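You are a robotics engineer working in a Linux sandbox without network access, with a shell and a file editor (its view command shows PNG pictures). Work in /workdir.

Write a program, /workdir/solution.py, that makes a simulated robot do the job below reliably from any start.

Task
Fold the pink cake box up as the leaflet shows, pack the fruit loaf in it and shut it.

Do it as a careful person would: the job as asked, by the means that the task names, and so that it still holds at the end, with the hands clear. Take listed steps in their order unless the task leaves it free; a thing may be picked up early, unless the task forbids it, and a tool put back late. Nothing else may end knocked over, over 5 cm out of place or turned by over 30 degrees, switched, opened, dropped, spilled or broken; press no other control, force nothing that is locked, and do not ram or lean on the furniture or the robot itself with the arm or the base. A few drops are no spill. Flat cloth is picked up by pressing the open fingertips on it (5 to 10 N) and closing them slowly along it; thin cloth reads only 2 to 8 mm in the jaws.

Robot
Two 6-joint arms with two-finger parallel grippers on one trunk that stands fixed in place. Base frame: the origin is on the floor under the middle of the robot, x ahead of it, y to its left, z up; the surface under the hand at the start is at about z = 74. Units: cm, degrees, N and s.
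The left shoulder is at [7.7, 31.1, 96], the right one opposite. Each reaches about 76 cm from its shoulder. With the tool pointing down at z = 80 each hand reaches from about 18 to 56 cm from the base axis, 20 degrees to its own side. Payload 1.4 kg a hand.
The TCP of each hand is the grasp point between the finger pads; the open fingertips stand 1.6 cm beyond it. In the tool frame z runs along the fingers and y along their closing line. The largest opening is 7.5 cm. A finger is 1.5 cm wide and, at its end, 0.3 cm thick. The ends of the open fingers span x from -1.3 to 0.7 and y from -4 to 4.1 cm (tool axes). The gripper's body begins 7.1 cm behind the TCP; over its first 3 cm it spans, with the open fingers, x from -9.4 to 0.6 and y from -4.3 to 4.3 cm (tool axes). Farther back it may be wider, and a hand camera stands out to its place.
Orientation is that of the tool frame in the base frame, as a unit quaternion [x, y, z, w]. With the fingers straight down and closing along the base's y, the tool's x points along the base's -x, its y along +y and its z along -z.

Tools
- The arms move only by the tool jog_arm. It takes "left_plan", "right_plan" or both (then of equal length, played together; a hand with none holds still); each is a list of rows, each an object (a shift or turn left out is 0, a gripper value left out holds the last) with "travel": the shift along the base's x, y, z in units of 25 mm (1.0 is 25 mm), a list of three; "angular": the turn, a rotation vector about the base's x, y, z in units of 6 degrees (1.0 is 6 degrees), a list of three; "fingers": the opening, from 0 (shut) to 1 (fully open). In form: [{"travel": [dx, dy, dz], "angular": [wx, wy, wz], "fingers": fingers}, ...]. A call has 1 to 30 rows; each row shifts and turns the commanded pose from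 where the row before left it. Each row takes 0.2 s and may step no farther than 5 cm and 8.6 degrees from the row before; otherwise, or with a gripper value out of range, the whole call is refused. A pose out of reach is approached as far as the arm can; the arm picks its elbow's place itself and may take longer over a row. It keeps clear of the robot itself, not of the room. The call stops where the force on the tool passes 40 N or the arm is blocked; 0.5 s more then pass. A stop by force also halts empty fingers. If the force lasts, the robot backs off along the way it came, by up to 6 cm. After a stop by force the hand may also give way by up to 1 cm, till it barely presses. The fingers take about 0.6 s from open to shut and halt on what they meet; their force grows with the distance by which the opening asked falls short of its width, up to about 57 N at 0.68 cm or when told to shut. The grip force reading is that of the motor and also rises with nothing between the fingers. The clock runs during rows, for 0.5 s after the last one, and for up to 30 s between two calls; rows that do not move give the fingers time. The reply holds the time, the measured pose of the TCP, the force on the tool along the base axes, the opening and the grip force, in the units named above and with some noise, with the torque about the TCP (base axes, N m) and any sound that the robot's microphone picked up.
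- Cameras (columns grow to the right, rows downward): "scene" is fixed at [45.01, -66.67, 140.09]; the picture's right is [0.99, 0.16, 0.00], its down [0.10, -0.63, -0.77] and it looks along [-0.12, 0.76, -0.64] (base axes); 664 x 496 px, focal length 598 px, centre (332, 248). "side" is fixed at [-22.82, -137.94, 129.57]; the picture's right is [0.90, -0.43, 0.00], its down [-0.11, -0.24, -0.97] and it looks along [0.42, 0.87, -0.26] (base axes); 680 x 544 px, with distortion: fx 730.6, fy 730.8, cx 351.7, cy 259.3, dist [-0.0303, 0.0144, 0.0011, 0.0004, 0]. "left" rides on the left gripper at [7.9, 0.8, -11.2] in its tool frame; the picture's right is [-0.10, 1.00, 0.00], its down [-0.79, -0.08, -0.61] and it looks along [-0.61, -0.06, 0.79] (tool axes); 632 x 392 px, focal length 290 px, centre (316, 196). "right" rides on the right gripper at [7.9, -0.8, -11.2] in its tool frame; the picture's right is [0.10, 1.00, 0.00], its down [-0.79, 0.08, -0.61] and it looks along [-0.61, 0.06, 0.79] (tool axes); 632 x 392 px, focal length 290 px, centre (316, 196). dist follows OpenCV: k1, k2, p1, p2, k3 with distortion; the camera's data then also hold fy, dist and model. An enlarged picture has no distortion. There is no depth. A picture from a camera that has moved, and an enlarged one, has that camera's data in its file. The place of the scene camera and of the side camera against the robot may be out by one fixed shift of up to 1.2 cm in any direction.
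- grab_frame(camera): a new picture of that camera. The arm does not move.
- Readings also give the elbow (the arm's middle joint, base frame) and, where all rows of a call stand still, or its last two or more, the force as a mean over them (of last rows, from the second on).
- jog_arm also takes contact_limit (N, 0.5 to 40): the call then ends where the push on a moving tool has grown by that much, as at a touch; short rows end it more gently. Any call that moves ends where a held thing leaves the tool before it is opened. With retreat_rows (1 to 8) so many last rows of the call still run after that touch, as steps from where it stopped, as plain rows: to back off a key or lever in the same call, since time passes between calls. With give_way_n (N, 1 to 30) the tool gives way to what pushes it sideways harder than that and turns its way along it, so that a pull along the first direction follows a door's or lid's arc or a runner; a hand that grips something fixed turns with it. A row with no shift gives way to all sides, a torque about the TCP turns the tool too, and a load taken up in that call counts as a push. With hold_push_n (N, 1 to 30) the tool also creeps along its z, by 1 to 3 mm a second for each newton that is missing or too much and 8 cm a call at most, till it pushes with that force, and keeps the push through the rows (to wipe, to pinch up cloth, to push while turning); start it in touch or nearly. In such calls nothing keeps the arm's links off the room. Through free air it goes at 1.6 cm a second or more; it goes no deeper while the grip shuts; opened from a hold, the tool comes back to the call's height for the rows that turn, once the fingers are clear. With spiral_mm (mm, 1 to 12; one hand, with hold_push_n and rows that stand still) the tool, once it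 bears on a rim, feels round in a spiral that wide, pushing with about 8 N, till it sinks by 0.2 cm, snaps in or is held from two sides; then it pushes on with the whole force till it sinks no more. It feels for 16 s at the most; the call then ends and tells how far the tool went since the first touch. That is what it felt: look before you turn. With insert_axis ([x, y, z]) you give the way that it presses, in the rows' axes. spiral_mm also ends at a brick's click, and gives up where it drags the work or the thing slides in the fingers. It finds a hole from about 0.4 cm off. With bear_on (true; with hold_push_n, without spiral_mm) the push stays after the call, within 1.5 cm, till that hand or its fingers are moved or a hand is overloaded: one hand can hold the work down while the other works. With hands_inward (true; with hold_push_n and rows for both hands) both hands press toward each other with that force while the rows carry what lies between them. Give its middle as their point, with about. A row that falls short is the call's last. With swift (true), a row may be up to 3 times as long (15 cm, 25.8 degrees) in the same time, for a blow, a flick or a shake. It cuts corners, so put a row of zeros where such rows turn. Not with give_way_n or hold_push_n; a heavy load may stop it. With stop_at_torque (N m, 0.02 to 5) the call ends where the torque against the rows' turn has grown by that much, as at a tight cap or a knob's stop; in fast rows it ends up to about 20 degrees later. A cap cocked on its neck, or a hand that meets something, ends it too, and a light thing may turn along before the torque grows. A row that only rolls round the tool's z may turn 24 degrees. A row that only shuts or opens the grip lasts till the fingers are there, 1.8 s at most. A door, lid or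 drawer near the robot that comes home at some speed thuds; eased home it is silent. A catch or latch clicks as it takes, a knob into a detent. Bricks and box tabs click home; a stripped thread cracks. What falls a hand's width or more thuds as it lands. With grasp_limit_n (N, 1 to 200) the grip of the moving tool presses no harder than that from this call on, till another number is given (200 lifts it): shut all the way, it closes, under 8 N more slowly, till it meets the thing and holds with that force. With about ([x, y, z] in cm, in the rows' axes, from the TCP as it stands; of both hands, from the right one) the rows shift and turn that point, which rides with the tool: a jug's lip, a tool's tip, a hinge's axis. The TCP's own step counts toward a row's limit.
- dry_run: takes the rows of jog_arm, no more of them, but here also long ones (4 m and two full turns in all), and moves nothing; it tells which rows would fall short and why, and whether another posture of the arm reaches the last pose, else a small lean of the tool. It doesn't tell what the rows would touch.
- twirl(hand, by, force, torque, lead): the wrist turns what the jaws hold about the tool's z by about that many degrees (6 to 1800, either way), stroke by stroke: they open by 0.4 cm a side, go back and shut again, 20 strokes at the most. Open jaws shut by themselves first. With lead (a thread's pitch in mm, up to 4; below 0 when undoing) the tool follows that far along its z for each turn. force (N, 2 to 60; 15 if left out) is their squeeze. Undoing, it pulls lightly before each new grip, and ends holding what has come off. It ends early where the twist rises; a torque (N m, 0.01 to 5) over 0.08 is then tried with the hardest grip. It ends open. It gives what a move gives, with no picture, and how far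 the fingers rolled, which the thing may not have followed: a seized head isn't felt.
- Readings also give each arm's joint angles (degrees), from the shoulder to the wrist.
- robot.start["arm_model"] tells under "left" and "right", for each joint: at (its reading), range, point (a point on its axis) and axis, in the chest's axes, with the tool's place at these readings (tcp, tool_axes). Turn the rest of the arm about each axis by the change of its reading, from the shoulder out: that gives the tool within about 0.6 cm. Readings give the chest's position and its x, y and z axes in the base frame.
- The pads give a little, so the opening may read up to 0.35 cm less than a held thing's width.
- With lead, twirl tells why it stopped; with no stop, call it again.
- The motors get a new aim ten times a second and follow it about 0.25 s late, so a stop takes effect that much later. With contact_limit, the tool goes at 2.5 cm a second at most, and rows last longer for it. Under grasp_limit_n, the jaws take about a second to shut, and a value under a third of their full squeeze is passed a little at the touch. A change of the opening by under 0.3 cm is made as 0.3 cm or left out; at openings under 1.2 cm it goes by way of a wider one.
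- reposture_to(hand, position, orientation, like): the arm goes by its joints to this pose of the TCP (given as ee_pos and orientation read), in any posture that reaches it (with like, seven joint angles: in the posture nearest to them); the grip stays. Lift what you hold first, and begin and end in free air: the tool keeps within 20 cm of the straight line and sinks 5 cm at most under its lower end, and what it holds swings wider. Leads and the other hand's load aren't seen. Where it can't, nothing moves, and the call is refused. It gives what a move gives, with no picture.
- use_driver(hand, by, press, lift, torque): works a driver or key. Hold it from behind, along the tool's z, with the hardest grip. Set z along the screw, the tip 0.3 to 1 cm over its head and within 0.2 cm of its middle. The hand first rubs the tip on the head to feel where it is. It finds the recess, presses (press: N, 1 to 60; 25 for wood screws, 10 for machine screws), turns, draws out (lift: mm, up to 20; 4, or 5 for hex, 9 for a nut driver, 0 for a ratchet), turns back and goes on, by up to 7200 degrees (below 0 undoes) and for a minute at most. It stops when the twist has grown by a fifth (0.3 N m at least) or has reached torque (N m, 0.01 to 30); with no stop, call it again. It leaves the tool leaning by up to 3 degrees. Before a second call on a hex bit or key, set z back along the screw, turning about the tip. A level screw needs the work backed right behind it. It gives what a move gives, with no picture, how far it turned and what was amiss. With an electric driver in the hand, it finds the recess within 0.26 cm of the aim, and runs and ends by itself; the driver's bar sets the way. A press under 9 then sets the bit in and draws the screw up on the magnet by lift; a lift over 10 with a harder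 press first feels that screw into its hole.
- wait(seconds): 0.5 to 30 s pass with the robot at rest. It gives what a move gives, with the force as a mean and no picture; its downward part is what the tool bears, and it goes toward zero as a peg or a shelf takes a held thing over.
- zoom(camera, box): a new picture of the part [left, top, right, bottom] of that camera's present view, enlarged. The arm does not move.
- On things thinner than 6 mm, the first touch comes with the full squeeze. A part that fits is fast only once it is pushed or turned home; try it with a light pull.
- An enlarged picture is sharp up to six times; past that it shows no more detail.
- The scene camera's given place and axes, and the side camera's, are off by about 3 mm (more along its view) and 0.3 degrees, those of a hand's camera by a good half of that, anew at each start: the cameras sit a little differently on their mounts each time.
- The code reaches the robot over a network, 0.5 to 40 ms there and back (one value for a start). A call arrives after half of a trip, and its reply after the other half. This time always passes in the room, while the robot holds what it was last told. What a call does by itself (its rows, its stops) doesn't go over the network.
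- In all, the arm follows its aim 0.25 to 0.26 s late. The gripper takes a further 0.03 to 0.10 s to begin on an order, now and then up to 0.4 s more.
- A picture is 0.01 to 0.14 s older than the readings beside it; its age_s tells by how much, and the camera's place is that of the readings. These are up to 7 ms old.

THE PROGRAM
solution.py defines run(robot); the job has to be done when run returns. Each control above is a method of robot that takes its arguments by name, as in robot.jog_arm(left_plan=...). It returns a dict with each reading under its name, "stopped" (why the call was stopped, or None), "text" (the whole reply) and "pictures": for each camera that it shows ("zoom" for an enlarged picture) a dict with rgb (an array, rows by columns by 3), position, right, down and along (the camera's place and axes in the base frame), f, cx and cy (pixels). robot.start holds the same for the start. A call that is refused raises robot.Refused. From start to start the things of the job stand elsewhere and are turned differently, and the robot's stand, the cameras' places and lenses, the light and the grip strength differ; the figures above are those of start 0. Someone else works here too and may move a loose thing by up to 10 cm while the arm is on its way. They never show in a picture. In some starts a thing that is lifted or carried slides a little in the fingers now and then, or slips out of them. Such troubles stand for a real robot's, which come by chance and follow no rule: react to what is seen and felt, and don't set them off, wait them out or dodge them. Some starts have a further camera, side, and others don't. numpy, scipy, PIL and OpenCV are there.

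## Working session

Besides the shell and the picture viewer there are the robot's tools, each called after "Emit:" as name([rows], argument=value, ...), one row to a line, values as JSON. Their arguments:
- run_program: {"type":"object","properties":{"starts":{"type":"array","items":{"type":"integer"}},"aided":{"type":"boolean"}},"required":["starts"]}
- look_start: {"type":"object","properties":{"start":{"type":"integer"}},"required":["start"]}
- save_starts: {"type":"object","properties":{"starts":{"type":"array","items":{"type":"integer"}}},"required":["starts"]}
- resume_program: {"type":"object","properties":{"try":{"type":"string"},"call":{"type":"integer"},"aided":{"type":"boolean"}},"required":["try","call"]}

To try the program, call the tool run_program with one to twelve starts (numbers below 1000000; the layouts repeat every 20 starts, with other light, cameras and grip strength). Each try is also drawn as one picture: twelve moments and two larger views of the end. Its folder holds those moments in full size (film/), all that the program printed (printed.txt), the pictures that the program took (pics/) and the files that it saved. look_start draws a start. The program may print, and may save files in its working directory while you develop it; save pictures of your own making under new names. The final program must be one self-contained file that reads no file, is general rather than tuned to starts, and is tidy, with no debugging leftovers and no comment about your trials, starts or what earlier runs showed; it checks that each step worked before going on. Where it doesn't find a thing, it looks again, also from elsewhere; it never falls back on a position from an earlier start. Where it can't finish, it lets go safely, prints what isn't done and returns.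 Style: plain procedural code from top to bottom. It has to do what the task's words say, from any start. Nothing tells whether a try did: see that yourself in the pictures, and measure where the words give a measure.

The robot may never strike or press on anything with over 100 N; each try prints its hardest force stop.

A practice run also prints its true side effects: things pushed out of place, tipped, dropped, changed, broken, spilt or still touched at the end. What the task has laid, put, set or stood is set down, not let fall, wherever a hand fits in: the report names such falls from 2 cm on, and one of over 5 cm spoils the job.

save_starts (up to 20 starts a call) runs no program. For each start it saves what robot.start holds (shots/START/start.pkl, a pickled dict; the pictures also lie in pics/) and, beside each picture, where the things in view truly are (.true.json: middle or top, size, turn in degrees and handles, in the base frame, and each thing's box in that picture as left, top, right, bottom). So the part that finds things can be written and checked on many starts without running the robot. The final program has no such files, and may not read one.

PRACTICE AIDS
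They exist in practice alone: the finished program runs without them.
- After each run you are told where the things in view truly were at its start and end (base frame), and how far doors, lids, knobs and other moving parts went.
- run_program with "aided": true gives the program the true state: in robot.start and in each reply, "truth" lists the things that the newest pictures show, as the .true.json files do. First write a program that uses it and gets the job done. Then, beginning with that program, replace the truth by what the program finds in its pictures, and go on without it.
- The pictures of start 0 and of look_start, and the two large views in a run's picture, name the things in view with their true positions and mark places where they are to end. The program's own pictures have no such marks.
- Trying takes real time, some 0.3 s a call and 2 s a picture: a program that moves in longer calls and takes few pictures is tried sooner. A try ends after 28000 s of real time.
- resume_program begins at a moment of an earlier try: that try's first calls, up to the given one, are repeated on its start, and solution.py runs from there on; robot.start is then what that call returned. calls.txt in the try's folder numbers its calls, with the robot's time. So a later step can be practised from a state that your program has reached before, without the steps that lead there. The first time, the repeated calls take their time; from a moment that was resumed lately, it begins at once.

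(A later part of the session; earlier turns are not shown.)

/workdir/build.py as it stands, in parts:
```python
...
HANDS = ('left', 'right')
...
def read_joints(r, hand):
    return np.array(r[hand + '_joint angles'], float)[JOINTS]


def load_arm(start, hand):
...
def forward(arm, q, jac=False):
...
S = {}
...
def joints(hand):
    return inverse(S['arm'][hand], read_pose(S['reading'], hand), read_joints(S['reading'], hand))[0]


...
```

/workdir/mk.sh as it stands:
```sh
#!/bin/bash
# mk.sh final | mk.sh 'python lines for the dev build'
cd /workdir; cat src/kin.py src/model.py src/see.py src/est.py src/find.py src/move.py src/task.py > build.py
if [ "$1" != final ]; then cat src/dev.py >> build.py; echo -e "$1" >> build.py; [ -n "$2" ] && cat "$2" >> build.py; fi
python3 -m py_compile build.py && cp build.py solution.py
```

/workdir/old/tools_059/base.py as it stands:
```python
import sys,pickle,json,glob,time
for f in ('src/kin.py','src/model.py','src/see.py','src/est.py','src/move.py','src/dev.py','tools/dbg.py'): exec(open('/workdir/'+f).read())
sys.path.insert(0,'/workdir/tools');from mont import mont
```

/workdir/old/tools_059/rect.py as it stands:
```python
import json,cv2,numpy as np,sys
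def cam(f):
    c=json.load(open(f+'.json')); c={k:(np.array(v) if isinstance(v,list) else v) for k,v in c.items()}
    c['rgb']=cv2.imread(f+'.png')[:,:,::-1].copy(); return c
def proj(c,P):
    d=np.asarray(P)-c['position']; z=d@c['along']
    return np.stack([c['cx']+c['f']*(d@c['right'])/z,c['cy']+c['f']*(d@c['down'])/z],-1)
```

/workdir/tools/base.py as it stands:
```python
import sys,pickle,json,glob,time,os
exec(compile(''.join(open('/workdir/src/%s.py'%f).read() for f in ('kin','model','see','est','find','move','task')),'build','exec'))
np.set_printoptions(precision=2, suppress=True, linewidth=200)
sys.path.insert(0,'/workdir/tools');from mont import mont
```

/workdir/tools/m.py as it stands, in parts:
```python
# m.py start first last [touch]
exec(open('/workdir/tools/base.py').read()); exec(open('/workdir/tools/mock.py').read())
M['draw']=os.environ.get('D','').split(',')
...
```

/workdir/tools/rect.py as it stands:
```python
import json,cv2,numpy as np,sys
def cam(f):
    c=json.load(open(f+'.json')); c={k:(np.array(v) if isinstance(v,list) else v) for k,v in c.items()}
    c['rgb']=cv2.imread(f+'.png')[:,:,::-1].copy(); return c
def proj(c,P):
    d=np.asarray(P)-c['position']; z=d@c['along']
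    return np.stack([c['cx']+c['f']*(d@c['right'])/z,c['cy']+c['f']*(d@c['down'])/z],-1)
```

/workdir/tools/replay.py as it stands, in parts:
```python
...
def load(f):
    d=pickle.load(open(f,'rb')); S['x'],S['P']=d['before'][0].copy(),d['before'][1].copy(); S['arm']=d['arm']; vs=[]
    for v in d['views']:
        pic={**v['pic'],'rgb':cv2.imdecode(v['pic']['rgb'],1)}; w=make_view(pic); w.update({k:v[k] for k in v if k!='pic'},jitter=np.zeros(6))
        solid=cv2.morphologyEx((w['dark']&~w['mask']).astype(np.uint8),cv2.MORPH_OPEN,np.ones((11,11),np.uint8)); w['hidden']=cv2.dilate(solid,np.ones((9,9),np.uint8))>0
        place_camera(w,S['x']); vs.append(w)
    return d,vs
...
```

View /workdir/v/a.png

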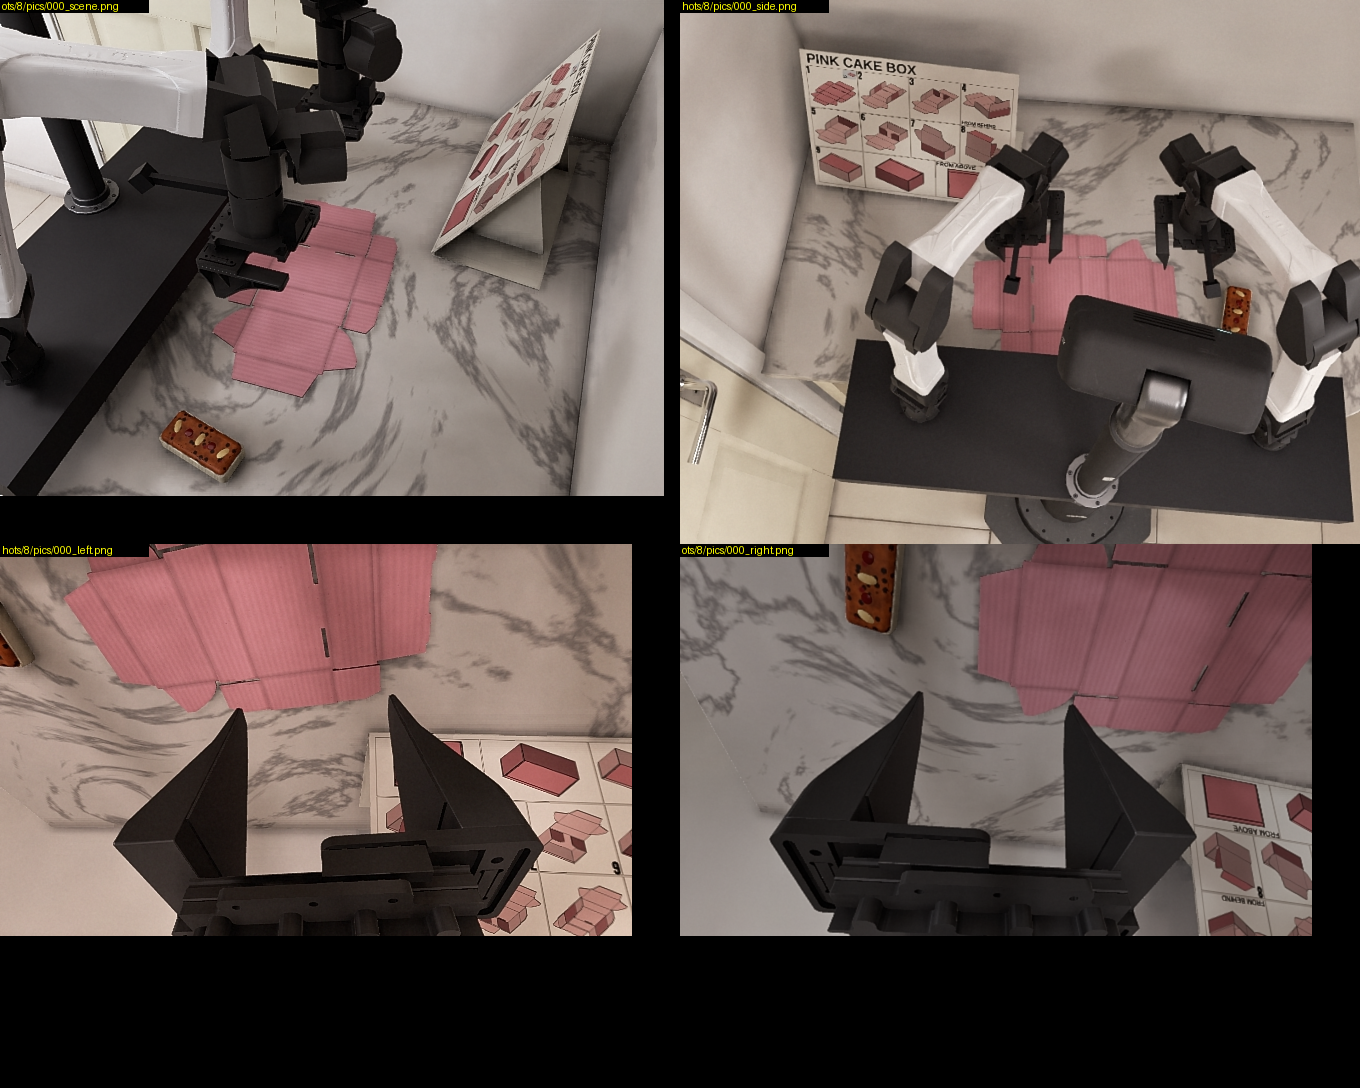

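```bash
cd /workdir && cat > /tmp/e.py <<'E'
exec(open('/workdir/tools/base.py').read())
from rect import cam,proj
def onz(c,u,v,z):
    r=c['along']+c['right']*(u-c['cx'])/c['f']+c['down']*(v-c['cy'])/c['f']; return c['position']+r*(z-c['position'][2])/r[2]
c=cam('/workdir/shots/8/pics/000_scene')
print(onz(c,432,250,74),onz(c,540,288,74),onz(c,478,140,74))
l=cam('/workdir/shots/8/pics/000_left'); print(onz(l,370,735-544,74.3),onz(l,630,738-544,74.3))
l=cam('/workdir/shots/8/pics/000_right'); print(onz(l,1183-680,766-544,74.3),onz(l,1310-680,772-544,74.3))
st=pickle.load(open('/workdir/shots/8/start.pkl','rb'))
s=cam('/workdir/shots/8/pics/000_side')
im=cv2.resize(c['rgb'],None,fx=2,fy=2); im2=cv2.resize(s['rgb'],None,fx=2,fy=2)
for h in HANDS:
    arm=load_arm(st,h); q=read_joints(st,h); T,J,p=forward(arm,q,True); ax=J[3:].T
    print(h,q,p.round(1),ax.round(2),T.round(2))
    for cc,i_ in((c,im),(s,im2)):
        for k in range(6):
            a,b=proj(cc,p[k]),proj(cc,p[k]+5*ax[k]); cv2.line(i_,tuple((2*a).astype(int)),tuple((2*b).astype(int)),(255,0,0),1); cv2.circle(i_,tuple((2*a).astype(int)),3,(0,255,0),-1)
            cv2.putText(i_,str(k),tuple((2*a).astype(int)),0,.6,(255,255,0))
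cv2.imwrite('/workdir/v/a.png',np.vstack([im[:620,:1300],im2[150:700,:1300]])[:,:,::-1])
E
python3 /tmp/e.py
```

```text
[48.76 20.23 74.  ] [68.13 18.43 74.  ] [49.62 55.5  74.  ]
[49.53 20.98 74.3 ] [54.91 60.66 74.3 ]
[52.16 20.67 74.3 ] [51.57 43.5  74.3 ]
left [28.6 11.1 93.9 74.3 91.1 28. ] [[  6.   30.   91.9]
 [  7.8  29.1  96. ]
 [ 12.2  26.6 121.9]
 [ 34.4  14.5 121.4]
 [ 37.9  12.6 114. ]
 [ 34.5  14.5 110.4]] [[ 0.    0.   -1.  ]
 [ 0.48  0.88  0.  ]
 [ 0.48  0.88  0.  ]
 [ 0.48  0.88  0.  ]
 [ 0.88 -0.48  0.01]
 [-0.02 -0.01  1.  ]] [[-1.    0.01  0.02 30.38]
 [ 0.01  1.    0.01 14.74]
 [-0.02  0.01 -1.   97.24]
 [ 0.    0.    0.    1.  ]]
right [29.3 12.9 90.  76.6 89.1 28.9] [[  6.  -30.   91.9]
 [  7.7 -29.   96. ]
 [ 12.9 -26.1 121.7]
 [ 34.9 -13.8 122.1]
 [ 38.4 -11.8 114.8]
 [ 34.9 -13.7 111.2]] [[ 0.    0.    1.  ]
 [-0.49  0.87  0.  ]
 [-0.49  0.87 -0.  ]
 [-0.49  0.87  0.  ]
 [-0.87 -0.49 -0.01]
 [-0.    0.02 -1.  ]] [[ -1.    -0.01  -0.    30.53]
 [ -0.01   1.     0.02 -13.49]
 [ -0.     0.02  -1.    98.09]
 [  0.     0.     0.     1.  ]]
```

View /workdir/v/a.png

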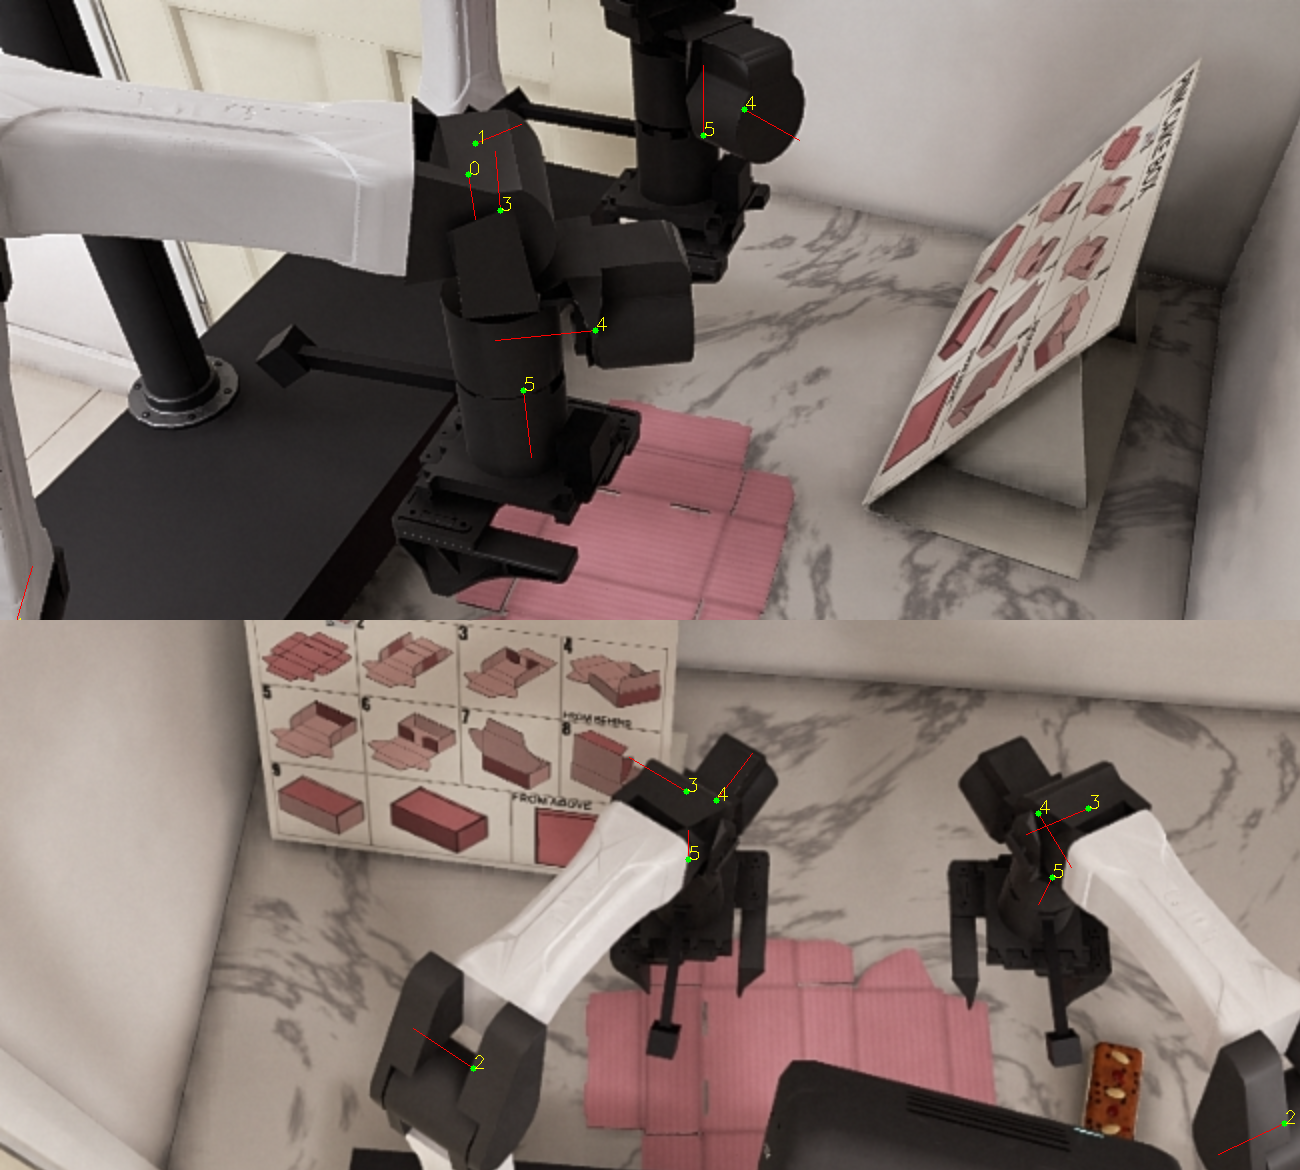

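```bash
cd /workdir && cat > /tmp/x.py <<'E'
_say0=say
def say(tag,*hands):
    _say0(tag,*hands)
    q=joints('left'); T,J,p=forward(S['arm']['left'],q,True)
    print('     q',q.round(1),'cmd-q',(S['command']['left']-q).round(1),'goal-q',(S['goal']['left']-q).round(1),'p2..4',p[2:5].round(0).tolist(),'tcp',T[:3,3].round(1))
_to=take_over
def take_over(h):
    if 'left' in S.get('goal',{}) and h=='left': print('  takeover goal-q',(S['goal']['left']-joints('left')).round(1),S['reading']['text'][:900])
    _to(h)
E
./mk.sh "DEV.update(retry=False,stop=6,resume=69)" /tmp/x.py
```

```text
(no output)
```

Emit:
resume_program(try="069_start8", call=123, aided=true)

```text
start 8: the program ran to its end; ended at 263 s after 22 calls; force stops 0; side effects: none; picture: runs/070_start8/film.png
truly, at the start (base frame, cm): pink cake box middle [31.9, 8.3, 74.1], turned -175.0 degrees; fruit loaf middle [30.1, -27.4, 75.5], turned 171.0 degrees; pink cake box inside top [31.9, 8.1, 74.3], turned -175.0 degrees; pink cake box front wall middle [31.2, 16.1, 74.1], turned to -0.0 degrees (shut 90.0, open 0.0); pink cake box wall top middle [30.9, 19.0, 74.1], turned to -0.0 degrees (shut 90.0, open 0.0); pink cake box lid flap middle [33.9, -13.6, 74.1], turned to -0.0 degrees (shut 90.0, open 0.0); pink cake box inner wall middle [30.6, 22.0, 74.1], turned to 0.0 degrees (shut 90.0, open 0.0); pink cake box right front ear middle [20.9, 15.0, 74.1], turned to -0.0 degrees (shut 90.0, open 0.0); pink cake box lid middle [33.3, -6.8, 74.1], turned to -0.0 degrees (shut 90.0, open 0.0); pink cake box right lid wing middle [24.4, -7.9, 74.1], turned to 0.0 degrees (shut 90.0, open 0.0); pink cake box right side middle [21.6, 7.3, 74.1], turned to -0.0 degrees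 (shut 90.0, open 0.0); pink cake box left front ear middle [41.4, 16.9, 74.1], turned to -0.0 degrees (shut 90.0, open 0.0); pink cake box left side middle [42.2, 9.2, 74.1], turned to -0.0 degrees (shut 90.0, open 0.0); pink cake box back wall middle [32.6, 0.5, 74.1], turned to -0.0 degrees (shut 90.0, open 0.0); pink cake box left lid wing middle [42.3, -6.2, 74.1], turned to 0.0 degrees (shut 90.0, open 0.0); pink cake box right back ear middle [22.4, -0.4, 74.1], turned to 0.0 degrees (shut 90.0, open 0.0)
truly, at the end (base frame, cm): pink cake box middle [39.6, -0.4, 74.2], turned -94.0 degrees; fruit loaf middle [50.7, -25.3, 75.5], turned -180.0 degrees; pink cake box inside top [39.7, -0.4, 74.3], turned -94.0 degrees; pink cake box right front ear middle [34.4, -4.9, 76.9], turned to 89.0 degrees (shut 90.0, open 0.0); pink cake box right side middle [39.1, -8.2, 76.8], turned to 87.2 degrees (shut 90.0, open 0.0); pink cake box front wall middle [31.8, 0.1, 74.2], turned to -0.0 degrees (shut 90.0, open 0.0); pink cake box left front ear middle [32.4, 8.4, 76.8], turned to -10.2 degrees (shut 90.0, open 0.0); pink cake box left side middle [40.1, 7.4, 76.8], turned to 85.9 degrees (shut 90.0, open 0.0); pink cake box wall top middle [28.8, 0.3, 74.2], turned to 0.1 degrees (shut 90.0, open 0.0); pink cake box inner wall middle [25.8, 0.5, 74.2], turned to 0.1 degrees (shut 90.0, open 0.0); pink cake box right back ear middle [46.7, -9.3, 76.8], turned to -12.4 degrees (shut 90.0, open 0.0); pink cake box left back ear middle [47.8, 7.5, 76.8], turned to -10.2 degrees (shut 90.0, open 0.0); pink cake box back wall middle [47.4, -0.9, 74.1], turned to 0.0 degrees (shut 90.0, open 0.0); pink cake box left lid wing middle [55.5, 7.6, 74.2], turned to 0.1 degrees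 (shut 90.0, open 0.0); pink cake box lid middle [54.7, -1.3, 74.2], turned to 0.0 degrees (shut 90.0, open 0.0); pink cake box right lid wing middle [54.3, -10.3, 74.2], turned to 0.1 degrees (shut 90.0, open 0.0)
truly, parts that move: pink cake box front wall turns from 90 (shut) to 0 (open) degrees: -0 at the start, -0 to -0 on the way, -0 at the end; pink cake box wall top turns from 90 (shut) to 0 (open) degrees: -0 at the start, -0.1 to 0.2 on the way, 0.1 at the end; pink cake box lid flap turns from 90 (shut) to 0 (open) degrees: -0 at the start, -0 to -0 on the way, 0 at the end; pink cake box inner wall turns from 90 (shut) to 0 (open) degrees: 0 at the start, 0 to 0.1 on the way, 0.1 at the end; pink cake box right front ear turns from 90 (shut) to 0 (open) degrees: -0 at the start, -27.4 to 150.1 on the way, 89 at the end; pink cake box lid turns from 90 (shut) to 0 (open) degrees: -0 at the start, -0 to 0.1 on the way, 0 at the end; pink cake box right lid wing turns from 90 (shut) to 0 (open) degrees: 0 at the start, 0 to 0.1 on the way, 0.1 at the end; pink cake box right side turns from 90 (shut) to 0 (open) degrees: -0 at the start, -0 to 146.1 on the way, 87.2 at the end
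```

```bash
cd /workdir && cut -c1-330 runs/070_start8/log.txt
```

```text
RESUME (np.float64(0.0799999999999983), '/workdir/runs/069_start8/cp_5.pkl', 5)
STEP 5 turn the right front ear in #123 t221
 t fold_front_ear:1071 #126 t229 | box [39.4 -0.2 -93. ] | loaf [50.7 -25.3 -180. 1.5]
     q [27.9 71.  28.7 73.5 78.7  6.1] cmd-q [-0.4  0.  -2.2  0.2 -1.  -0.7] goal-q [ 0.1  1.7 -3.   1.8  0.4  0. ] p2..4 [[30.0, 17.0, 105.0], [52.0, 6.0, 106.0], [56.0, 3.0, 99.0]] tcp [48.9  3.1 82.4]
LOOK 1 fold_front_ear:1072 #128 agree 107/145 145/146 err [-0.  -0.6 -0.6]  cpu 0.2
 m fold_front_ear:1073 #129 t231 | l tip [-2.7 9.4 3.1] off [0.4 -0. 1.1] F [-6. -8. 6.] w 0.00 | r tip [8.7 -8.3 6.9] off [0.3 0.1 -0.1] F [-0. -0. 2.] w 7.48
     q [28.  71.6 40.  63.1 78.5  6.3] cmd-q [ 0.   4.5 -3.   0.6 -0.8  0.4] goal-q [-0.2  3.1 -3.8  2.2  0.5 -0.5] p2..4 [[30.0, 17.0, 104.0], [52.0, 6.0, 101.0], [56.0, 3.0, 94.0]] tcp [48.3  3.3 77. ]
 m press:875 #130 t232 | l tip [-3.2 7.9 1.7] off [-0.1 -1.5 0.9] F [-5. -11. 7.] w 0.00
     q [28.  72.7 40.9 64.7 78.4  6.3] cmd-q [ 0.   3.9 -2.5 -3.1 -0.7  0.3] goal-q [-0.3  2.6 -3.3 -1.5  0.7 -0.5] p2..4 [[30.0, 17.0, 104.0], [52.0, 6.0, 100.0], [56.0, 4.0, 92.0]] tcp [46.9  3.9 75.8]
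 m press:876 #131 t233 | l tip [-3.5 7.6 1.5] off [-0.4 -1.8 1.2] F [-5. -8. 25.] w 0.00
     q [28.  73.3 40.1 65.9 78.9  6.2] cmd-q [ 0.   9.2  1.4 -7.7  4.8 -0.3] goal-q [-0.3  2.4 -1.9 -3.7  0.2 -0.4] p2..4 [[30.0, 17.0, 104.0], [52.0, 6.0, 99.0], [56.0, 4.0, 92.0]] tcp [46.7  4.2 75.7]
 m fold_front_ear:1075 #132 t234 | r tip [8.5 -8.2 3.5] off [0.1 0.3 0.1] F [-0. 0. 2.] w 7.48
     q [28.  73.3 40.1 65.9 78.9  6.2] cmd-q [ 0.   9.2  1.5 -7.8  4.8 -0.3] goal-q [-0.3  2.4 -1.9 -3.7  0.2 -0.4] p2..4 [[30.0, 17.0, 104.0], [52.0, 5.0, 99.0], [56.0, 4.0, 92.0]] tcp [46.7  4.2 75.7]
 m fold_front_ear:1076 #133 t236 fearR 11 sideR 95 | r tip [6.4 -8.1 3.4] off [0.6 -0.1 0. ] F [4. -4. 1.] w 1.54
     q [28.  73.3 40.2 65.9 78.8  6.2] cmd-q [ 0.   9.2  1.4 -7.7  4.9 -0.3] goal-q [-0.3  2.4 -2.  -3.7  0.3 -0.4] p2..4 [[30.0, 17.0, 104.0], [52.0, 6.0, 99.0], [56.0, 4.0, 92.0]] tcp [46.7  4.2 75.7]
 g pinch_card:869 #134 t238 fearR 30 sideR 90 | r tip [5.9 -7.8 3.6] off [0.1 0.2 0.2] F [5. -3. 1.] w 0.20
     q [28.  73.3 40.1 65.9 78.8  6.2] cmd-q [ 0.   9.2  1.4 -7.7  4.9 -0.3] goal-q [-0.3  2.4 -1.9 -3.7  0.3 -0.4] p2..4 [[30.0, 17.0, 104.0], [52.0, 6.0, 99.0], [56.0, 4.0, 92.0]] tcp [46.7  4.2 75.7]
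 m fold_front_ear:1078 #135 t243 fearR 150 | box [39.5 -0.4 -94. ] | r tip [5.9 -1.7 3.3] off [0.1 -0.1 -0.1] F [3. -3. 1.] w 0.20
     q [28.  73.4 40.  66.  78.5  6.3] cmd-q [ 0.1  9.1  1.5 -7.8  5.1 -0.4] goal-q [-0.2  2.3 -1.8 -3.8  0.5 -0.5] p2..4 [[30.0, 17.0, 104.0], [52.0, 6.0, 99.0], [56.0, 4.0, 92.0]] tcp [46.7  4.1 75.7]
 w fold_front_ear:1079 #136 t251 
     q [28.  73.4 40.  65.9 78.5  6.4] cmd-q [ 0.   9.1  1.5 -7.7  5.1 -0.5] goal-q [-0.2  2.3 -1.9 -3.7  0.5 -0.6] p2..4 [[30.0, 17.0, 104.0], [52.0, 6.0, 99.0], [56.0, 4.0, 92.0]] tcp [46.7  4.1 75.7]
 m fold_front_ear:1080 #137 t254 fearR 90 | r tip [4.1 -4.7 3.4] off [0.1 0.1 -0. ] F [4. -3. 0.] w 0.20
     q [28.  73.4 40.1 65.9 78.4  6.4] cmd-q [ 0.1  9.1  1.4 -7.7  5.2 -0.5] goal-q [-0.2  2.3 -1.9 -3.7  0.6 -0.6] p2..4 [[30.0, 17.0, 104.0], [52.0, 6.0, 99.0], [56.0, 4.0, 92.0]] tcp [46.7  4.1 75.7]
 g fold_front_ear:1081 #138 t255 sideR 87 | r tip [3.8 -4.8 3.5] off [-0.1 0.1 0.1] F [3. -3. 0.] w 2.00
     q [28.  73.4 40.1 65.8 78.4  6.4] cmd-q [ 0.1  9.1  1.4 -7.7  5.2 -0.5] goal-q [-0.2  2.3 -1.9 -3.6  0.6 -0.6] p2..4 [[30.0, 17.0, 104.0], [52.0, 6.0, 99.0], [56.0, 4.0, 92.0]] tcp [46.7  4.1 75.7]
 m fold_front_ear:1083 #139 t257 | r tip [4. -4.8 8.2] off [0. -0. 0.2] F [1. -1. -3.] w 2.00
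     q [28.  73.4 40.1 65.9 78.4  6.4] cmd-q [ 0.1  9.1  1.5 -7.7  5.2 -0.5] goal-q [-0.2  2.3 -1.9 -3.7  0.6 -0.6] p2..4 [[30.0, 17.0, 104.0], [52.0, 6.0, 99.0], [56.0, 4.0, 92.0]] tcp [46.7  4.1 75.7]
 m let_go:881 #140 t259 | l tip [-2.7 8.7 4.1] off [0.4 -0.7 -2.1] F [3. 7. -2.] w 0.00
     q [27.9 79.4 22.6 76.7 77.9  6.5] cmd-q [ 0.1 -2.7  1.3  0.   0.3  0.1] goal-q [-0.2 -4.   2.8 -1.   1.2 -0.7] p2..4 [[31.0, 17.0, 101.0], [53.0, 5.0, 102.0], [57.0, 3.0, 94.0]] tcp [47.7  3.4 78. ]
  NOTE 142 stops so far: 1
  NOTE 142 stopped in row 9 (left hand): the arm was blocked; the commanded pose is now the measured one
  takeover goal-q [-0.1  3.7 -3.5  3.2  0.4 -0.2] clock: 263.3
left_ee_pos: [42.32, 12.19, 90.17]
left_orientation: [0.089, 0.996, 0.027, -0.011]
left_force: [-7.3, 3.0, -0.9]
left_torque: [-0.01, -0.02, 0.01]
left_width: 0.0
left_gripper_force: 35.2
left_joint angles: [25.5, 44.3, 0.0, 61.4, 76.6, 92.5, 15.3]
left_elbow: [24.4, 21.2, 114.88]
right_ee_pos: [33.97, -4.46, 83.97]
right_orientation: [-0.653, 0.719, 0.177, 0.162]
right_force: [-1.2, 0.0, -0.2]
right_torque: [-0.01, 0.01, 0.0]
right_width: 2.0
right_gripper_force: 0.1
right_joint angles: [37.4, 21.5, 0.0, 112.7, 27.9, 68.3, -43.7]
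right_elbow: [15.28, -22.91, 120.62]
left joints allow a turn about the tool's z of: [140.0, -100.0]
right joints allow a turn about the tool's z of: [170.0, -70.0]
chest position: [0.0, 0.02, 96.0]
chest axes: [[1.0, 0.0, 0.0], [0.0, 1.0, 0.0], [0.0, 0.0, 1.0]]
stops so far: 1
stopped in row 9 (left hand): the arm was blocked; the commanded pose i
 t fold_front_ear:1085 #142 t263 
     q [25.5 44.3 61.4 76.6 92.5 15.4] cmd-q [0. 0. 0. 0. 0. 0.] goal-q [0. 0. 0. 0. 0. 0.] p2..4 [[24.0, 21.0, 115.0], [47.0, 10.0, 114.0], [50.0, 9.0, 107.0]] tcp [42.3 12.2 90.2]
TROUBLE fold_front_ear (1,) stopped in row 9 (left hand): the arm was blocked; the commanded pose is now the measured one #142
```

```bash
cd /workdir && python3 - <<'E'
import pickle,numpy as np,glob
np.set_printoptions(precision=1,suppress=True,linewidth=200)
for d in ('069_start8','069_start13','069_start17','069_start1','069_start2','069_start15'):
    for k in (3,5,9,12):
        try: s=pickle.load(open('runs/%s/cp_%d.pkl'%(d,k),'rb'))[0]
        except Exception: continue
        print(d,k,'L',s['lag']['left'].ravel(),'R',s['lag']['right'].ravel())
E
grep -n "l tip\|NOTE" runs/069_start8/log.txt | cut -c1-200 | head -50
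```

```text
069_start8 3 L [ 0.3  1.8  0.3  1.6  0.5  1.  -0.4 -1.3 -2.1 -1.1 -0.5 -0.8] R [ 0.5  1.6  0.6  1.4  0.5  0.9 -0.4 -1.8 -1.6 -0.9 -0.8 -0.3]
069_start8 5 L [ 0.3  1.6  0.8  1.5  1.   0.9 -0.5 -1.6 -1.6 -1.6 -1.4 -0.7] R [ 0.6  1.   1.   1.2  0.9  1.1 -0.3 -1.9 -1.2 -1.3 -0.7 -0.6]
069_start13 3 L [ 0.4  1.2  1.3  0.5  0.5  1.  -0.3 -1.8 -0.3 -1.4 -0.5 -0.6] R [ 0.2  1.   0.8  1.7  0.5  0.9 -0.1 -1.3 -1.5 -1.4 -0.5 -0.6]
069_start13 5 L [ 0.6  1.   1.3  0.5  1.   1.1 -0.1 -1.9 -0.4 -1.6 -0.6 -0.6] R [ 0.5  1.4  0.6  1.5  1.1  1.1 -0.3 -1.4 -1.3 -1.7 -0.9 -0.7]
069_start13 9 L [ 0.1  0.9  0.7  0.5  0.9  1.  -0.3 -1.4 -0.3 -1.8 -1.1 -0.6] R [ 0.5  1.4  0.8  1.3  1.2  1.1 -0.2 -1.6 -1.4 -1.4 -1.1 -0.7]
069_start13 12 L [ 0.4  1.2  0.7  1.4  0.9  1.2 -0.4 -1.2 -1.3 -1.2 -1.  -0.8] R [ 0.5  1.2  0.9  1.2  0.2  0.9 -0.4 -1.6 -0.9 -1.6 -1.3 -1.1]
069_start17 3 L [ 0.2  1.4  1.   1.1  0.5  0.7 -0.5 -1.8 -1.  -1.3 -0.8 -0.6] R [ 0.4  1.1  1.2  1.3  0.5  0.9 -0.4 -1.8 -1.1 -1.6 -0.5 -0.7]
069_start17 5 L [ 0.3  1.4  0.7  1.   1.1  0.7 -0.5 -1.3 -1.1 -1.7 -1.3 -0.7] R [ 0.2  1.3  0.7  1.3  0.8  0.7 -0.5 -1.5 -1.1 -1.6 -1.1 -1.1]
069_start17 9 L [ 0.3  1.5  0.6  1.   1.1  0.8 -0.3 -1.2 -1.1 -1.6 -1.4 -0.6] R [ 0.2  1.1  0.7  1.1  0.8  0.6 -0.4 -1.7 -1.2 -1.2 -1.  -1.1]
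069_start1 3 L [ 0.4  1.3  0.5  1.7  0.5  0.8 -0.5 -1.2 -1.9 -0.8 -0.5 -0.8] R [ 0.3  1.6  0.6  1.1  0.5  0.5 -0.7 -1.5 -1.2 -1.  -0.5 -1.1]
069_start1 5 L [ 0.5  1.3  0.4  1.3  0.9  0.7 -0.5 -1.1 -1.4 -0.9 -1.1 -0.8] R [ 0.3  1.5  0.3  1.5  1.   0.6 -0.7 -1.4 -1.5 -0.8 -1.3 -1.2]
069_start1 9 L [ 0.2  1.1  0.5  1.4  1.1  0.8 -0.4 -1.2 -1.1 -1.3 -1.2 -0.6] R [ 0.4  1.5  0.5  1.   1.   0.7 -0.4 -1.9 -1.1 -1.1 -1.3 -1.2]
069_start1 12 L [ 0.5  1.1  1.   0.7  1.   0.8 -0.3 -1.2 -0.9 -1.3 -1.3 -0.7] R [ 0.4  1.5  0.6  1.1  0.3  0.9 -0.4 -1.6 -1.4 -1.1 -1.4 -1. ]
069_start2 3 L [ 0.5  1.4  0.7  1.6  0.5  1.2 -0.4 -1.6 -1.4 -1.1 -0.5 -0.8] R [ 0.4  1.5  0.6  0.7  0.5  0.6 -0.4 -1.5 -0.9 -1.  -0.8 -0.6]
069_start2 5 L [ 0.6  1.3  0.7  1.5  1.   1.3 -0.4 -1.4 -1.2 -1.6 -1.  -0.8] R [ 0.3  1.3  1.1  1.1  0.9  0.7 -0.5 -1.6 -1.1 -1.8 -1.1 -0.6]
069_start2 9 L [ 0.5  1.3  0.6  1.2  1.   1.3 -0.  -1.  -1.1 -1.9 -1.2 -0.4] R [ 0.4  1.7  0.6  0.9  0.6  0.6 -0.4 -1.7 -1.2 -1.3 -1.3 -0.7]
069_start2 12 L [ 0.5  1.1  0.5  1.3  1.   1.  -0.5 -0.9 -1.3 -1.1 -1.4 -0.9] R [ 0.4  1.6  0.6  1.  -0.3  0.4 -0.4 -1.6 -1.4 -1.3 -1.4 -0.9]
069_start15 3 L [ 0.3  1.5  0.9  1.4  0.5  0.9 -0.4 -1.6 -1.3 -1.6 -0.5 -0.9] R [ 0.4  1.5  0.7  1.1  0.5  0.8 -0.3 -1.8 -0.3 -1.3 -0.5 -0.4]
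069_start15 5 L [ 0.3  1.4  0.3  1.3  0.7  0.9 -0.3 -1.1 -1.4 -1.4 -0.9 -0.9] R [ 0.6  1.3  1.   1.5  1.   1.  -0.3 -1.5 -1.1 -1.8 -0.9 -0.9]
069_start15 9 L [ 0.3  1.3  0.2  1.3  0.6  0.7 -0.2 -1.1 -1.1 -1.5 -0.9 -0.8] R [ 0.6  1.4  1.3  0.7  1.1  1.2 -0.2 -2.4 -0.6 -1.9 -0.9 -0.7]
069_start15 12 L [ 0.4  1.3  0.8  1.6  0.8  1.  -0.5 -1.  -1.2 -2.  -0.7 -0.9] R [ 0.6  1.5  0.9  1.   0.3  0.6 -0.2 -1.9 -0.9 -1.7 -0.9 -1. ]
19: m drag:904 #25 t37 | l tip [0.7 0. 0.7] off [0.7 0. 0.4] F [-1. -0. 21.] w 0.00
20: m drag:910 #26 t40 | box [37.2 3.5 -177. ] | l tip [-5.6 7.4 1.1] off [0.5 0. 0.8] F [9. -10. 14.] w 0.00
21: m drag:911 #27 t42 | l tip [-6.2 7.7 4.3] off [-0.1 0.3 0.1] F [0. -1. -3.] w 0.00
25: m drag:904 #37 t56 | l tip [-8.1 -8.5 0.8] off [0.3 0.1 0.5] F [-2. 1. 17.] w 0.00 | r tip [3.5 8.7 0.5] off [0.2 -0.2 0.2] F [-0. 1. 16.] w 0.00
26: m drag:910 #38 t60 | box [38. 5.1 -156. ] | l tip [4.5 -11.4 0.5] off [-1.2 0.5 0.2] F [-10. -1. 9.] w 0.00 | r tip [-3.8 6.3 0.6] off [0.5 -0.3 0.3] F [11. 8. 13.] w 0.00
27: m drag:911 #39 t62 | l tip [5.3 -12.1 4.5] off [-0.4 -0.2 0.2] F [0. -1. -2.] w 0.00 | r tip [-3.9 6.3 4. ] off [0.4 -0.3 -0.3] F [-1. 2. -2.] w 0.00
31: m drag:904 #49 t76 | l tip [-10.8 -4.9 0.8] off [0.1 0.2 0.5] F [-1. -0. 16.] w 0.00 | r tip [6.5 6.9 0. ] off [0.2 -0.2 -0.2] F [-1. 0. 15.] w 0.00
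32: m drag:910 #50 t80 | box [38. 4.3 -124. ] | l tip [2.8 -9.5 0.6] off [-0.9 1.3 0.3] F [-9. 3. 11.] w 0.00 | r tip [-0.2 10.5 -0.1] off [-1.1 0.6 -0.3] F [11. 1. 9.] w 0.00
33: m drag:911 #51 t82 | l tip [3.7 -11.2 4.2] off [-0. -0.4 -0.1] F [0. -1. -3.] w 0.00 | r tip [1.1 10.5 4.2] off [0.2 0.5 -0.1] F [1. -0. -3.] w 0.00
37: m drag:904 #61 t96 | l tip [-11.5 0. 0.8] off [0.1 0.3 0.5] F [1. 1. 18.] w 0.00 | r tip [9. 4.3 -0. ] off [0.2 -0.1 -0.3] F [0. -0. 14.] w 0.00
38: m drag:910 #62 t100 | box [39.3 -0.1 -96. ] | l tip [-4.6 -2.1 0.8] off [-0. 1.6 0.5] F [-8. 6. 12.] w 0.00 | r tip [7.7 14.6 -0.3] off [0.2 1.2 -0.6] F [6. -7. 9.] w 0.00
39: m drag:911 #63 t102 | l tip [-4.8 -3.8 4.1] off [-0.3 -0. -0.1] F [-0. -0. -3.] w 0.00 | r tip [7.6 13.4 4.1] off [0.1 -0.1 -0.2] F [1. 0. -2.] w 0.00
43: m drag:904 #73 t116 | l tip [-10.6 2.1 0.6] off [0.1 -0. 0.3] F [0. -3. 16.] w 0.00 | r tip [10.4 2.7 -0.1] off [0.1 -0.1 -0.4] F [-2. 1. 13.] w 0.00
44: m drag:910 #74 t118 | box [39.4 -0.2 -93. ] | l tip [-10.4 1.2 0.6] off [0.2 0.8 0.3] F [-2. 11. 12.] w 0.00 | r tip [10.4 3.9 -0.1] off [0.2 0.2 -0.4] F [4. -12. 11.] w 0.00
45: m drag:911 #75 t121 | l tip [-10.9 0.5 3.9] off [-0.3 0.1 -0.4] F [-1. -0. -3.] w 0.00 | r tip [9.9 3.6 4.1] off [-0.2 -0.2 -0.2] F [1. -1. -3.] w 0.00
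51: m lift_side:1019 #87 t133 | l tip [-3.1 -2.8 1.8] off [-0.3 0.2 -0.2] F [1. -0. 2.] w 0.00 | r tip [11.5 -3.5 2.4] off [-0.2 -0.1 -0.2] F [-0. 1. 2.] w 4.00
52: m press:875 #88 t134 | l tip [-3. -2.7 0.8] off [-0.2 0.3 -0.1] F [-1. 0. 2.] w 0.00
53: m press:876 #89 t136 | l tip [-3.4 -3.1 0.1] off [-0.6 -0.1 -0.1] F [-1. -1. 27.] w 0.00
55: m lift_side:1023 #91 t139 | r tip [10.3 -3.5 0.9] off [-0.7 -0.1 0.4] F [19. -6. 6.] w 4.15 | l tip [-2.9 -2.9 0.4] off [-0.1 0.1 0.2] F [-13. -4. 27.] w 0.00
57: m lift_side:1030 #93 t145 sideR 46 | r tip [10.7 -3.7 6.1] off [-0.3 -0.3 0.3] F [-3. 3. -2.] w 4.00 | l tip [-3.3 -3.1 0.2] off [-0.5 -0.1 -0. ] F [-1. 2. 28.] w 0.00
62: m let_go:881 #98 t169 | l tip [-2.8 -2.7 6.4] off [-0. 0.3 0.1] F [-1. -0. -2.] w 0.00
68: m lift_side:1019 #108 t180 | r tip [2.8 -2.9 2. ] off [0. 0.1 0. ] F [-1. 0. 2.] w 0.00 | l tip [-11.5 -3.5 2.7] off [0.2 -0.1 0.2] F [-1. 1. 2.] w 4.00
71: m lift_side:1022 #111 t185 | l tip [-11.6 -3.5 0.6] off [0. -0.1 0.1] F [-1. 2. 11.] w 4.00
72: m lift_side:1023 #112 t187 | l tip [-10.3 -3.3 0.8] off [0.8 0.1 0.3] F [-18. -6. 6.] w 4.15 | r tip [2.7 -3. 0.3] off [-0.1 -0. 0. ] F [9. -1. 25.] w 0.00
73: m lift_side:1029 #113 t191 sideL 42 | l tip [-4.7 -2.8 6.5] off [3.8 0.6 1.3] F [-2. -2. -1.] w 4.00
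74: m lift_side:1030 #114 t193 | l tip [-11.1 -3.6 5.7] off [-0.1 -0.2 -0.1] F [2. 5. -1.] w 4.00 | r tip [3.3 -3.2 -0. ] off [0.5 -0.2 -0.3] F [-2. 2. 26.] w 0.00
75: m fold_side:1046 #115 t195 | l tip [-14.1 -3.3 0.6] off [0.1 -0.3 -0.3] F [1. 1. 3.] w 0.00
76: m fold_side:1049 #116 t199 bearL -11 fearL -11 sideL 141 | l tip [-5.4 -3.3 2.1] off [-0.2 -0.3 -0.2] F [-11. -5. 13.] w 0.00
78: m fold_side:1051 #118 t214 bearL -10 fearL -10 sideL 86 | l tip [-10.5 -2.7 6.6] off [0. 0.3 0.1] F [1. -1. -3.] w 0.00
85: m fold_front_ear:1073 #129 t231 | l tip [-3.2 9. 2.1] off [-0.1 -0.4 0.1] F [-5. -9. 6.] w 0.00 | r tip [8.6 -8.5 7. ] off [0.2 -0.1 -0. ] F [2. -0. 2.] w 7.48
86: m press:875 #130 t232 | box [40.1 -0.6 -94. ] | l tip [-3.6 7.8 0.1] off [-0.5 -1.6 -0.8] F [-5. -10. 3.] w 0.00
87: m press:876 #131 t234 | l tip [-3.7 8. -0.1] off [-0.6 -1.4 -0.3] F [-3. -8. 20.] w 0.00
96: m let_go:881 #140 t260 | l tip [-2.8 9.3 6.2] off [0.3 -0.1 -0. ] F [3. 6. -1.] w 0.00
97:  NOTE 142 stops so far: 1
98:  NOTE 142 stopped in row 8 (left hand): the arm was blocked; the commanded pose is now the measured one
```

```bash
cd /workdir && for d in runs/067_* runs/069_*; do echo $d; grep -A5 "^STEP 5" $d/log.txt | grep "l tip" | cut -c1-130;  grep -A14 "^STEP 5" $d/log.txt | grep "let_go" | cut -c1-130; done; python3 - <<'E'
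import pickle,numpy as np,glob
np.set_printoptions(precision=1,suppress=True,linewidth=200)
s=pickle.load(open('runs/069_start8/cp_5.pkl','rb'))[0]
print(s['x'][17:38]); print(s['arm']['left']['range'])
E
```

```text
runs/067_start0
 m fold_front_ear:1072 #106 t193 | l tip [-2.8 9.5 2.4] off [0.3 0.1 0.4] F [2. 1. 2.] w 0.00 | r tip [7.6 -8.4 7. ] off [-0.1 0.1
 m press:875 #107 t194 | l tip [-2.8 9.6 1.4] off [0.3 0.2 0.5] F [1. -1. 1.] w 0.00
 m press:876 #108 t196 | l tip [-3.1 9.2 0. ] off [-0. -0.2 -0.2] F [3. 4. 18.] w 0.00
 m let_go:881 #117 t222 | l tip [-3. 9.3 5.9] off [0.1 -0.1 -0.3] F [0. -1. -3.] w 0.00
runs/067_start12
 m fold_front_ear:1072 #106 t190 | l tip [-3. 9.6 2.3] off [0.1 0.2 0.3] F [1. 0. 3.] w 0.00 | r tip [7.5 -8.5 7. ] off [-0.1 -0. 
 m press:875 #107 t191 | l tip [-3. 9.7 1.2] off [0.1 0.3 0.4] F [1. 0. 3.] w 0.00
 m press:876 #108 t192 | l tip [-3.2 9.1 -0. ] off [-0.1 -0.3 -0.3] F [2. 0. 17.] w 0.00
 m let_go:881 #117 t219 | l tip [-3.2 9.2 5.7] off [-0.1 -0.2 -0.5] F [1. -1. -3.] w 0.00
runs/067_start3
 m fold_front_ear:1072 #93 t178 | l tip [-2.9 9.5 2.4] off [0.2 0.1 0.4] F [-1. -1. 2.] w 0.00 | r tip [7.8 -8.5 6.9] off [0.1 0. 
 m press:875 #94 t179 | l tip [-2.9 9.5 1.2] off [0.2 0.1 0.4] F [0. -0. 3.] w 0.00
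 m press:876 #95 t180 | l tip [-3.3 9.2 -0. ] off [-0.2 -0.2 -0.3] F [2. 0. 19.] w 0.00
 m let_go:881 #104 t206 | l tip [-3. 9.4 6. ] off [0.1 -0. -0.2] F [-1. -1. -2.] w 0.00
runs/067_start7
 m fold_front_ear:1072 #80 t150 | l tip [-2.6 9.4 2.3] off [0.5 0. 0.3] F [-0. -0. 1.] w 0.00 | r tip [7.7 -8.5 7. ] off [0. 0. -0
 m press:875 #81 t151 | l tip [-2.6 9.4 1. ] off [0.5 0. 0.2] F [0. 1. 1.] w 0.00
 m press:876 #82 t152 | l tip [-2.8 9.3 0.1] off [0.3 -0.1 -0.1] F [1. 4. 22.] w 0.00
 m let_go:881 #91 t178 | l tip [-2.7 9.3 5.8] off [0.4 -0.1 -0.4] F [-0. 0. -3.] w 0.00
runs/069_start1
 m fold_front_ear:1073 #106 t198 | l tip [-3. 9.5 2.4] off [0.1 0.1 0.4] F [-0. -0. 1.] w 0.00 | r tip [8.3 -8.5 7. ] off [-0.1 -0
 m press:875 #107 t199 | l tip [-3. 9.5 1.3] off [0.1 0.1 0.5] F [1. -0. 2.] w 0.00
 m press:876 #108 t200 | l tip [-3.3 9.3 0.1] off [-0.2 -0.1 -0.2] F [3. 3. 19.] w 0.00
 m let_go:881 #117 t227 | l tip [-3.2 9.4 5.8] off [-0.1 -0. -0.4] F [0. -0. -2.] w 0.00
runs/069_start13
 m fold_front_ear:1073 #130 t239 | l tip [-2.7 9.6 2.2] off [0.4 0.2 0.2] F [1. 1. 2.] w 0.00 | r tip [8.3 -8.5 6.8] off [0.1 0. -
 m press:875 #131 t240 | l tip [-2.7 9.5 1. ] off [0.4 0.1 0.2] F [1. 1. 2.] w 0.00
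 m press:876 #132 t242 | l tip [-3. 9.1 0.1] off [0.1 -0.3 -0.2] F [-1. -3. 16.] w 0.00
 m let_go:881 #141 t273 | l tip [-3. 9.1 5.6] off [0.1 -0.3 -0.7] F [-0. 0. -3.] w 0.00
runs/069_start15
 m fold_front_ear:1073 #129 t236 | l tip [-2.9 9.5 2.5] off [0.2 0.1 0.5] F [0. 0. 2.] w 0.00 | r tip [8.4 -8.8 6.8] off [0.2 -0.3
 m press:875 #130 t237 | l tip [-2.9 9.6 1.2] off [0.2 0.2 0.4] F [1. -0. 2.] w 0.00
 m press:876 #131 t239 | l tip [-3.3 9. -0. ] off [-0.2 -0.4 -0.3] F [2. -1. 17.] w 0.00
 m let_go:881 #140 t265 | l tip [-3.1 9.2 5.5] off [0. -0.2 -0.7] F [-0. -0. -3.] w 0.00
runs/069_start17
 m fold_front_ear:1073 #80 t150 | l tip [-3. 9.8 2.4] off [0.1 0.4 0.4] F [0. -1. 2.] w 0.00 | r tip [8.4 -8.4 6.8] off [0.2 0.1 -
 m press:875 #81 t151 | l tip [-3.1 9.7 1.2] off [0. 0.3 0.4] F [0. -1. 2.] w 0.00
 m press:876 #82 t152 | l tip [-3.4 9.7 0. ] off [-0.3 0.3 -0.2] F [2. 2. 20.] w 0.00
 m let_go:881 #91 t183 | l tip [-3.1 9.3 5.7] off [-0. -0.1 -0.6] F [-0. -1. -3.] w 0.00
runs/069_start2
 m fold_front_ear:1073 #106 t194 | l tip [-2.6 9.5 2.4] off [0.5 0.1 0.4] F [1. -0. 2.] w 0.00 | r tip [8.7 -8.5 6.8] off [0.3 -0.
 m press:875 #107 t196 | l tip [-2.6 9.6 1.4] off [0.5 0.2 0.5] F [0. 0. 2.] w 0.00
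 m press:876 #108 t197 | l tip [-2.9 9.4 0.3] off [0.2 0. 0. ] F [0. 2. 21.] w 0.00
 m let_go:881 #117 t223 | l tip [-2.9 9.1 5.7] off [0.2 -0.3 -0.5] F [-1. 1. -2.] w 0.00
runs/069_start8
 m fold_front_ear:1073 #129 t231 | l tip [-3.2 9. 2.1] off [-0.1 -0.4 0.1] F [-5. -9. 6.] w 0.00 | r tip [8.6 -8.5 7. ] off [0.2 -
 m press:875 #130 t232 | box [40.1 -0.6 -94. ] | l tip [-3.6 7.8 0.1] off [-0.5 -1.6 -0.8] F [-5. -10. 3.] w 0.00
 m press:876 #131 t234 | l tip [-3.7 8. -0.1] off [-0.6 -1.4 -0.3] F [-3. -8. 20.] w 0.00
 m let_go:881 #140 t260 | l tip [-2.8 9.3 6.2] off [0.3 -0.1 -0. ] F [3. 6. -1.] w 0.00
[-1.4 -0.4  0.6 -4.1 -2.6 -0.1  0.1 -0.1 -0.7 -1.7 -0.5  0.2 -0.2 -0.1  0.2 -0.3  0.2  0.1 -0.3 -0.9  0.1]
[[-148.  173.]
 [ -88.  118.]
 [   2.  175.]
 [ -88.   88.]
 [   2.  178.]
 [-118.  118.]]
```

```bash
cd /workdir && cat > /tmp/x.py <<'E'
_say0=say
def show(tag):
    q=joints('left'); r=S['reading']
    print(tag,'t%.1f'%r['clock'],'q',q.round(1),'cmd-q',(S['command']['left']-q).round(1),'goal-q',(S['goal']['left']-q).round(1),'F',r['left_force'],r['left_torque'],r['left_ee_pos'])
_send=send
def send(*a,**k):
    try: _send(*a,**k)
    finally: show('   send')
    if S['robot'].n<=145:
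        for i in range(4): _send({'left':[S['command']['left']]},{}); show('   still')
    else: raise SystemExit
E
./mk.sh "DEV.update(retry=False,stop=6,resume=69)" /tmp/x.py
```

```text
(no output)
```

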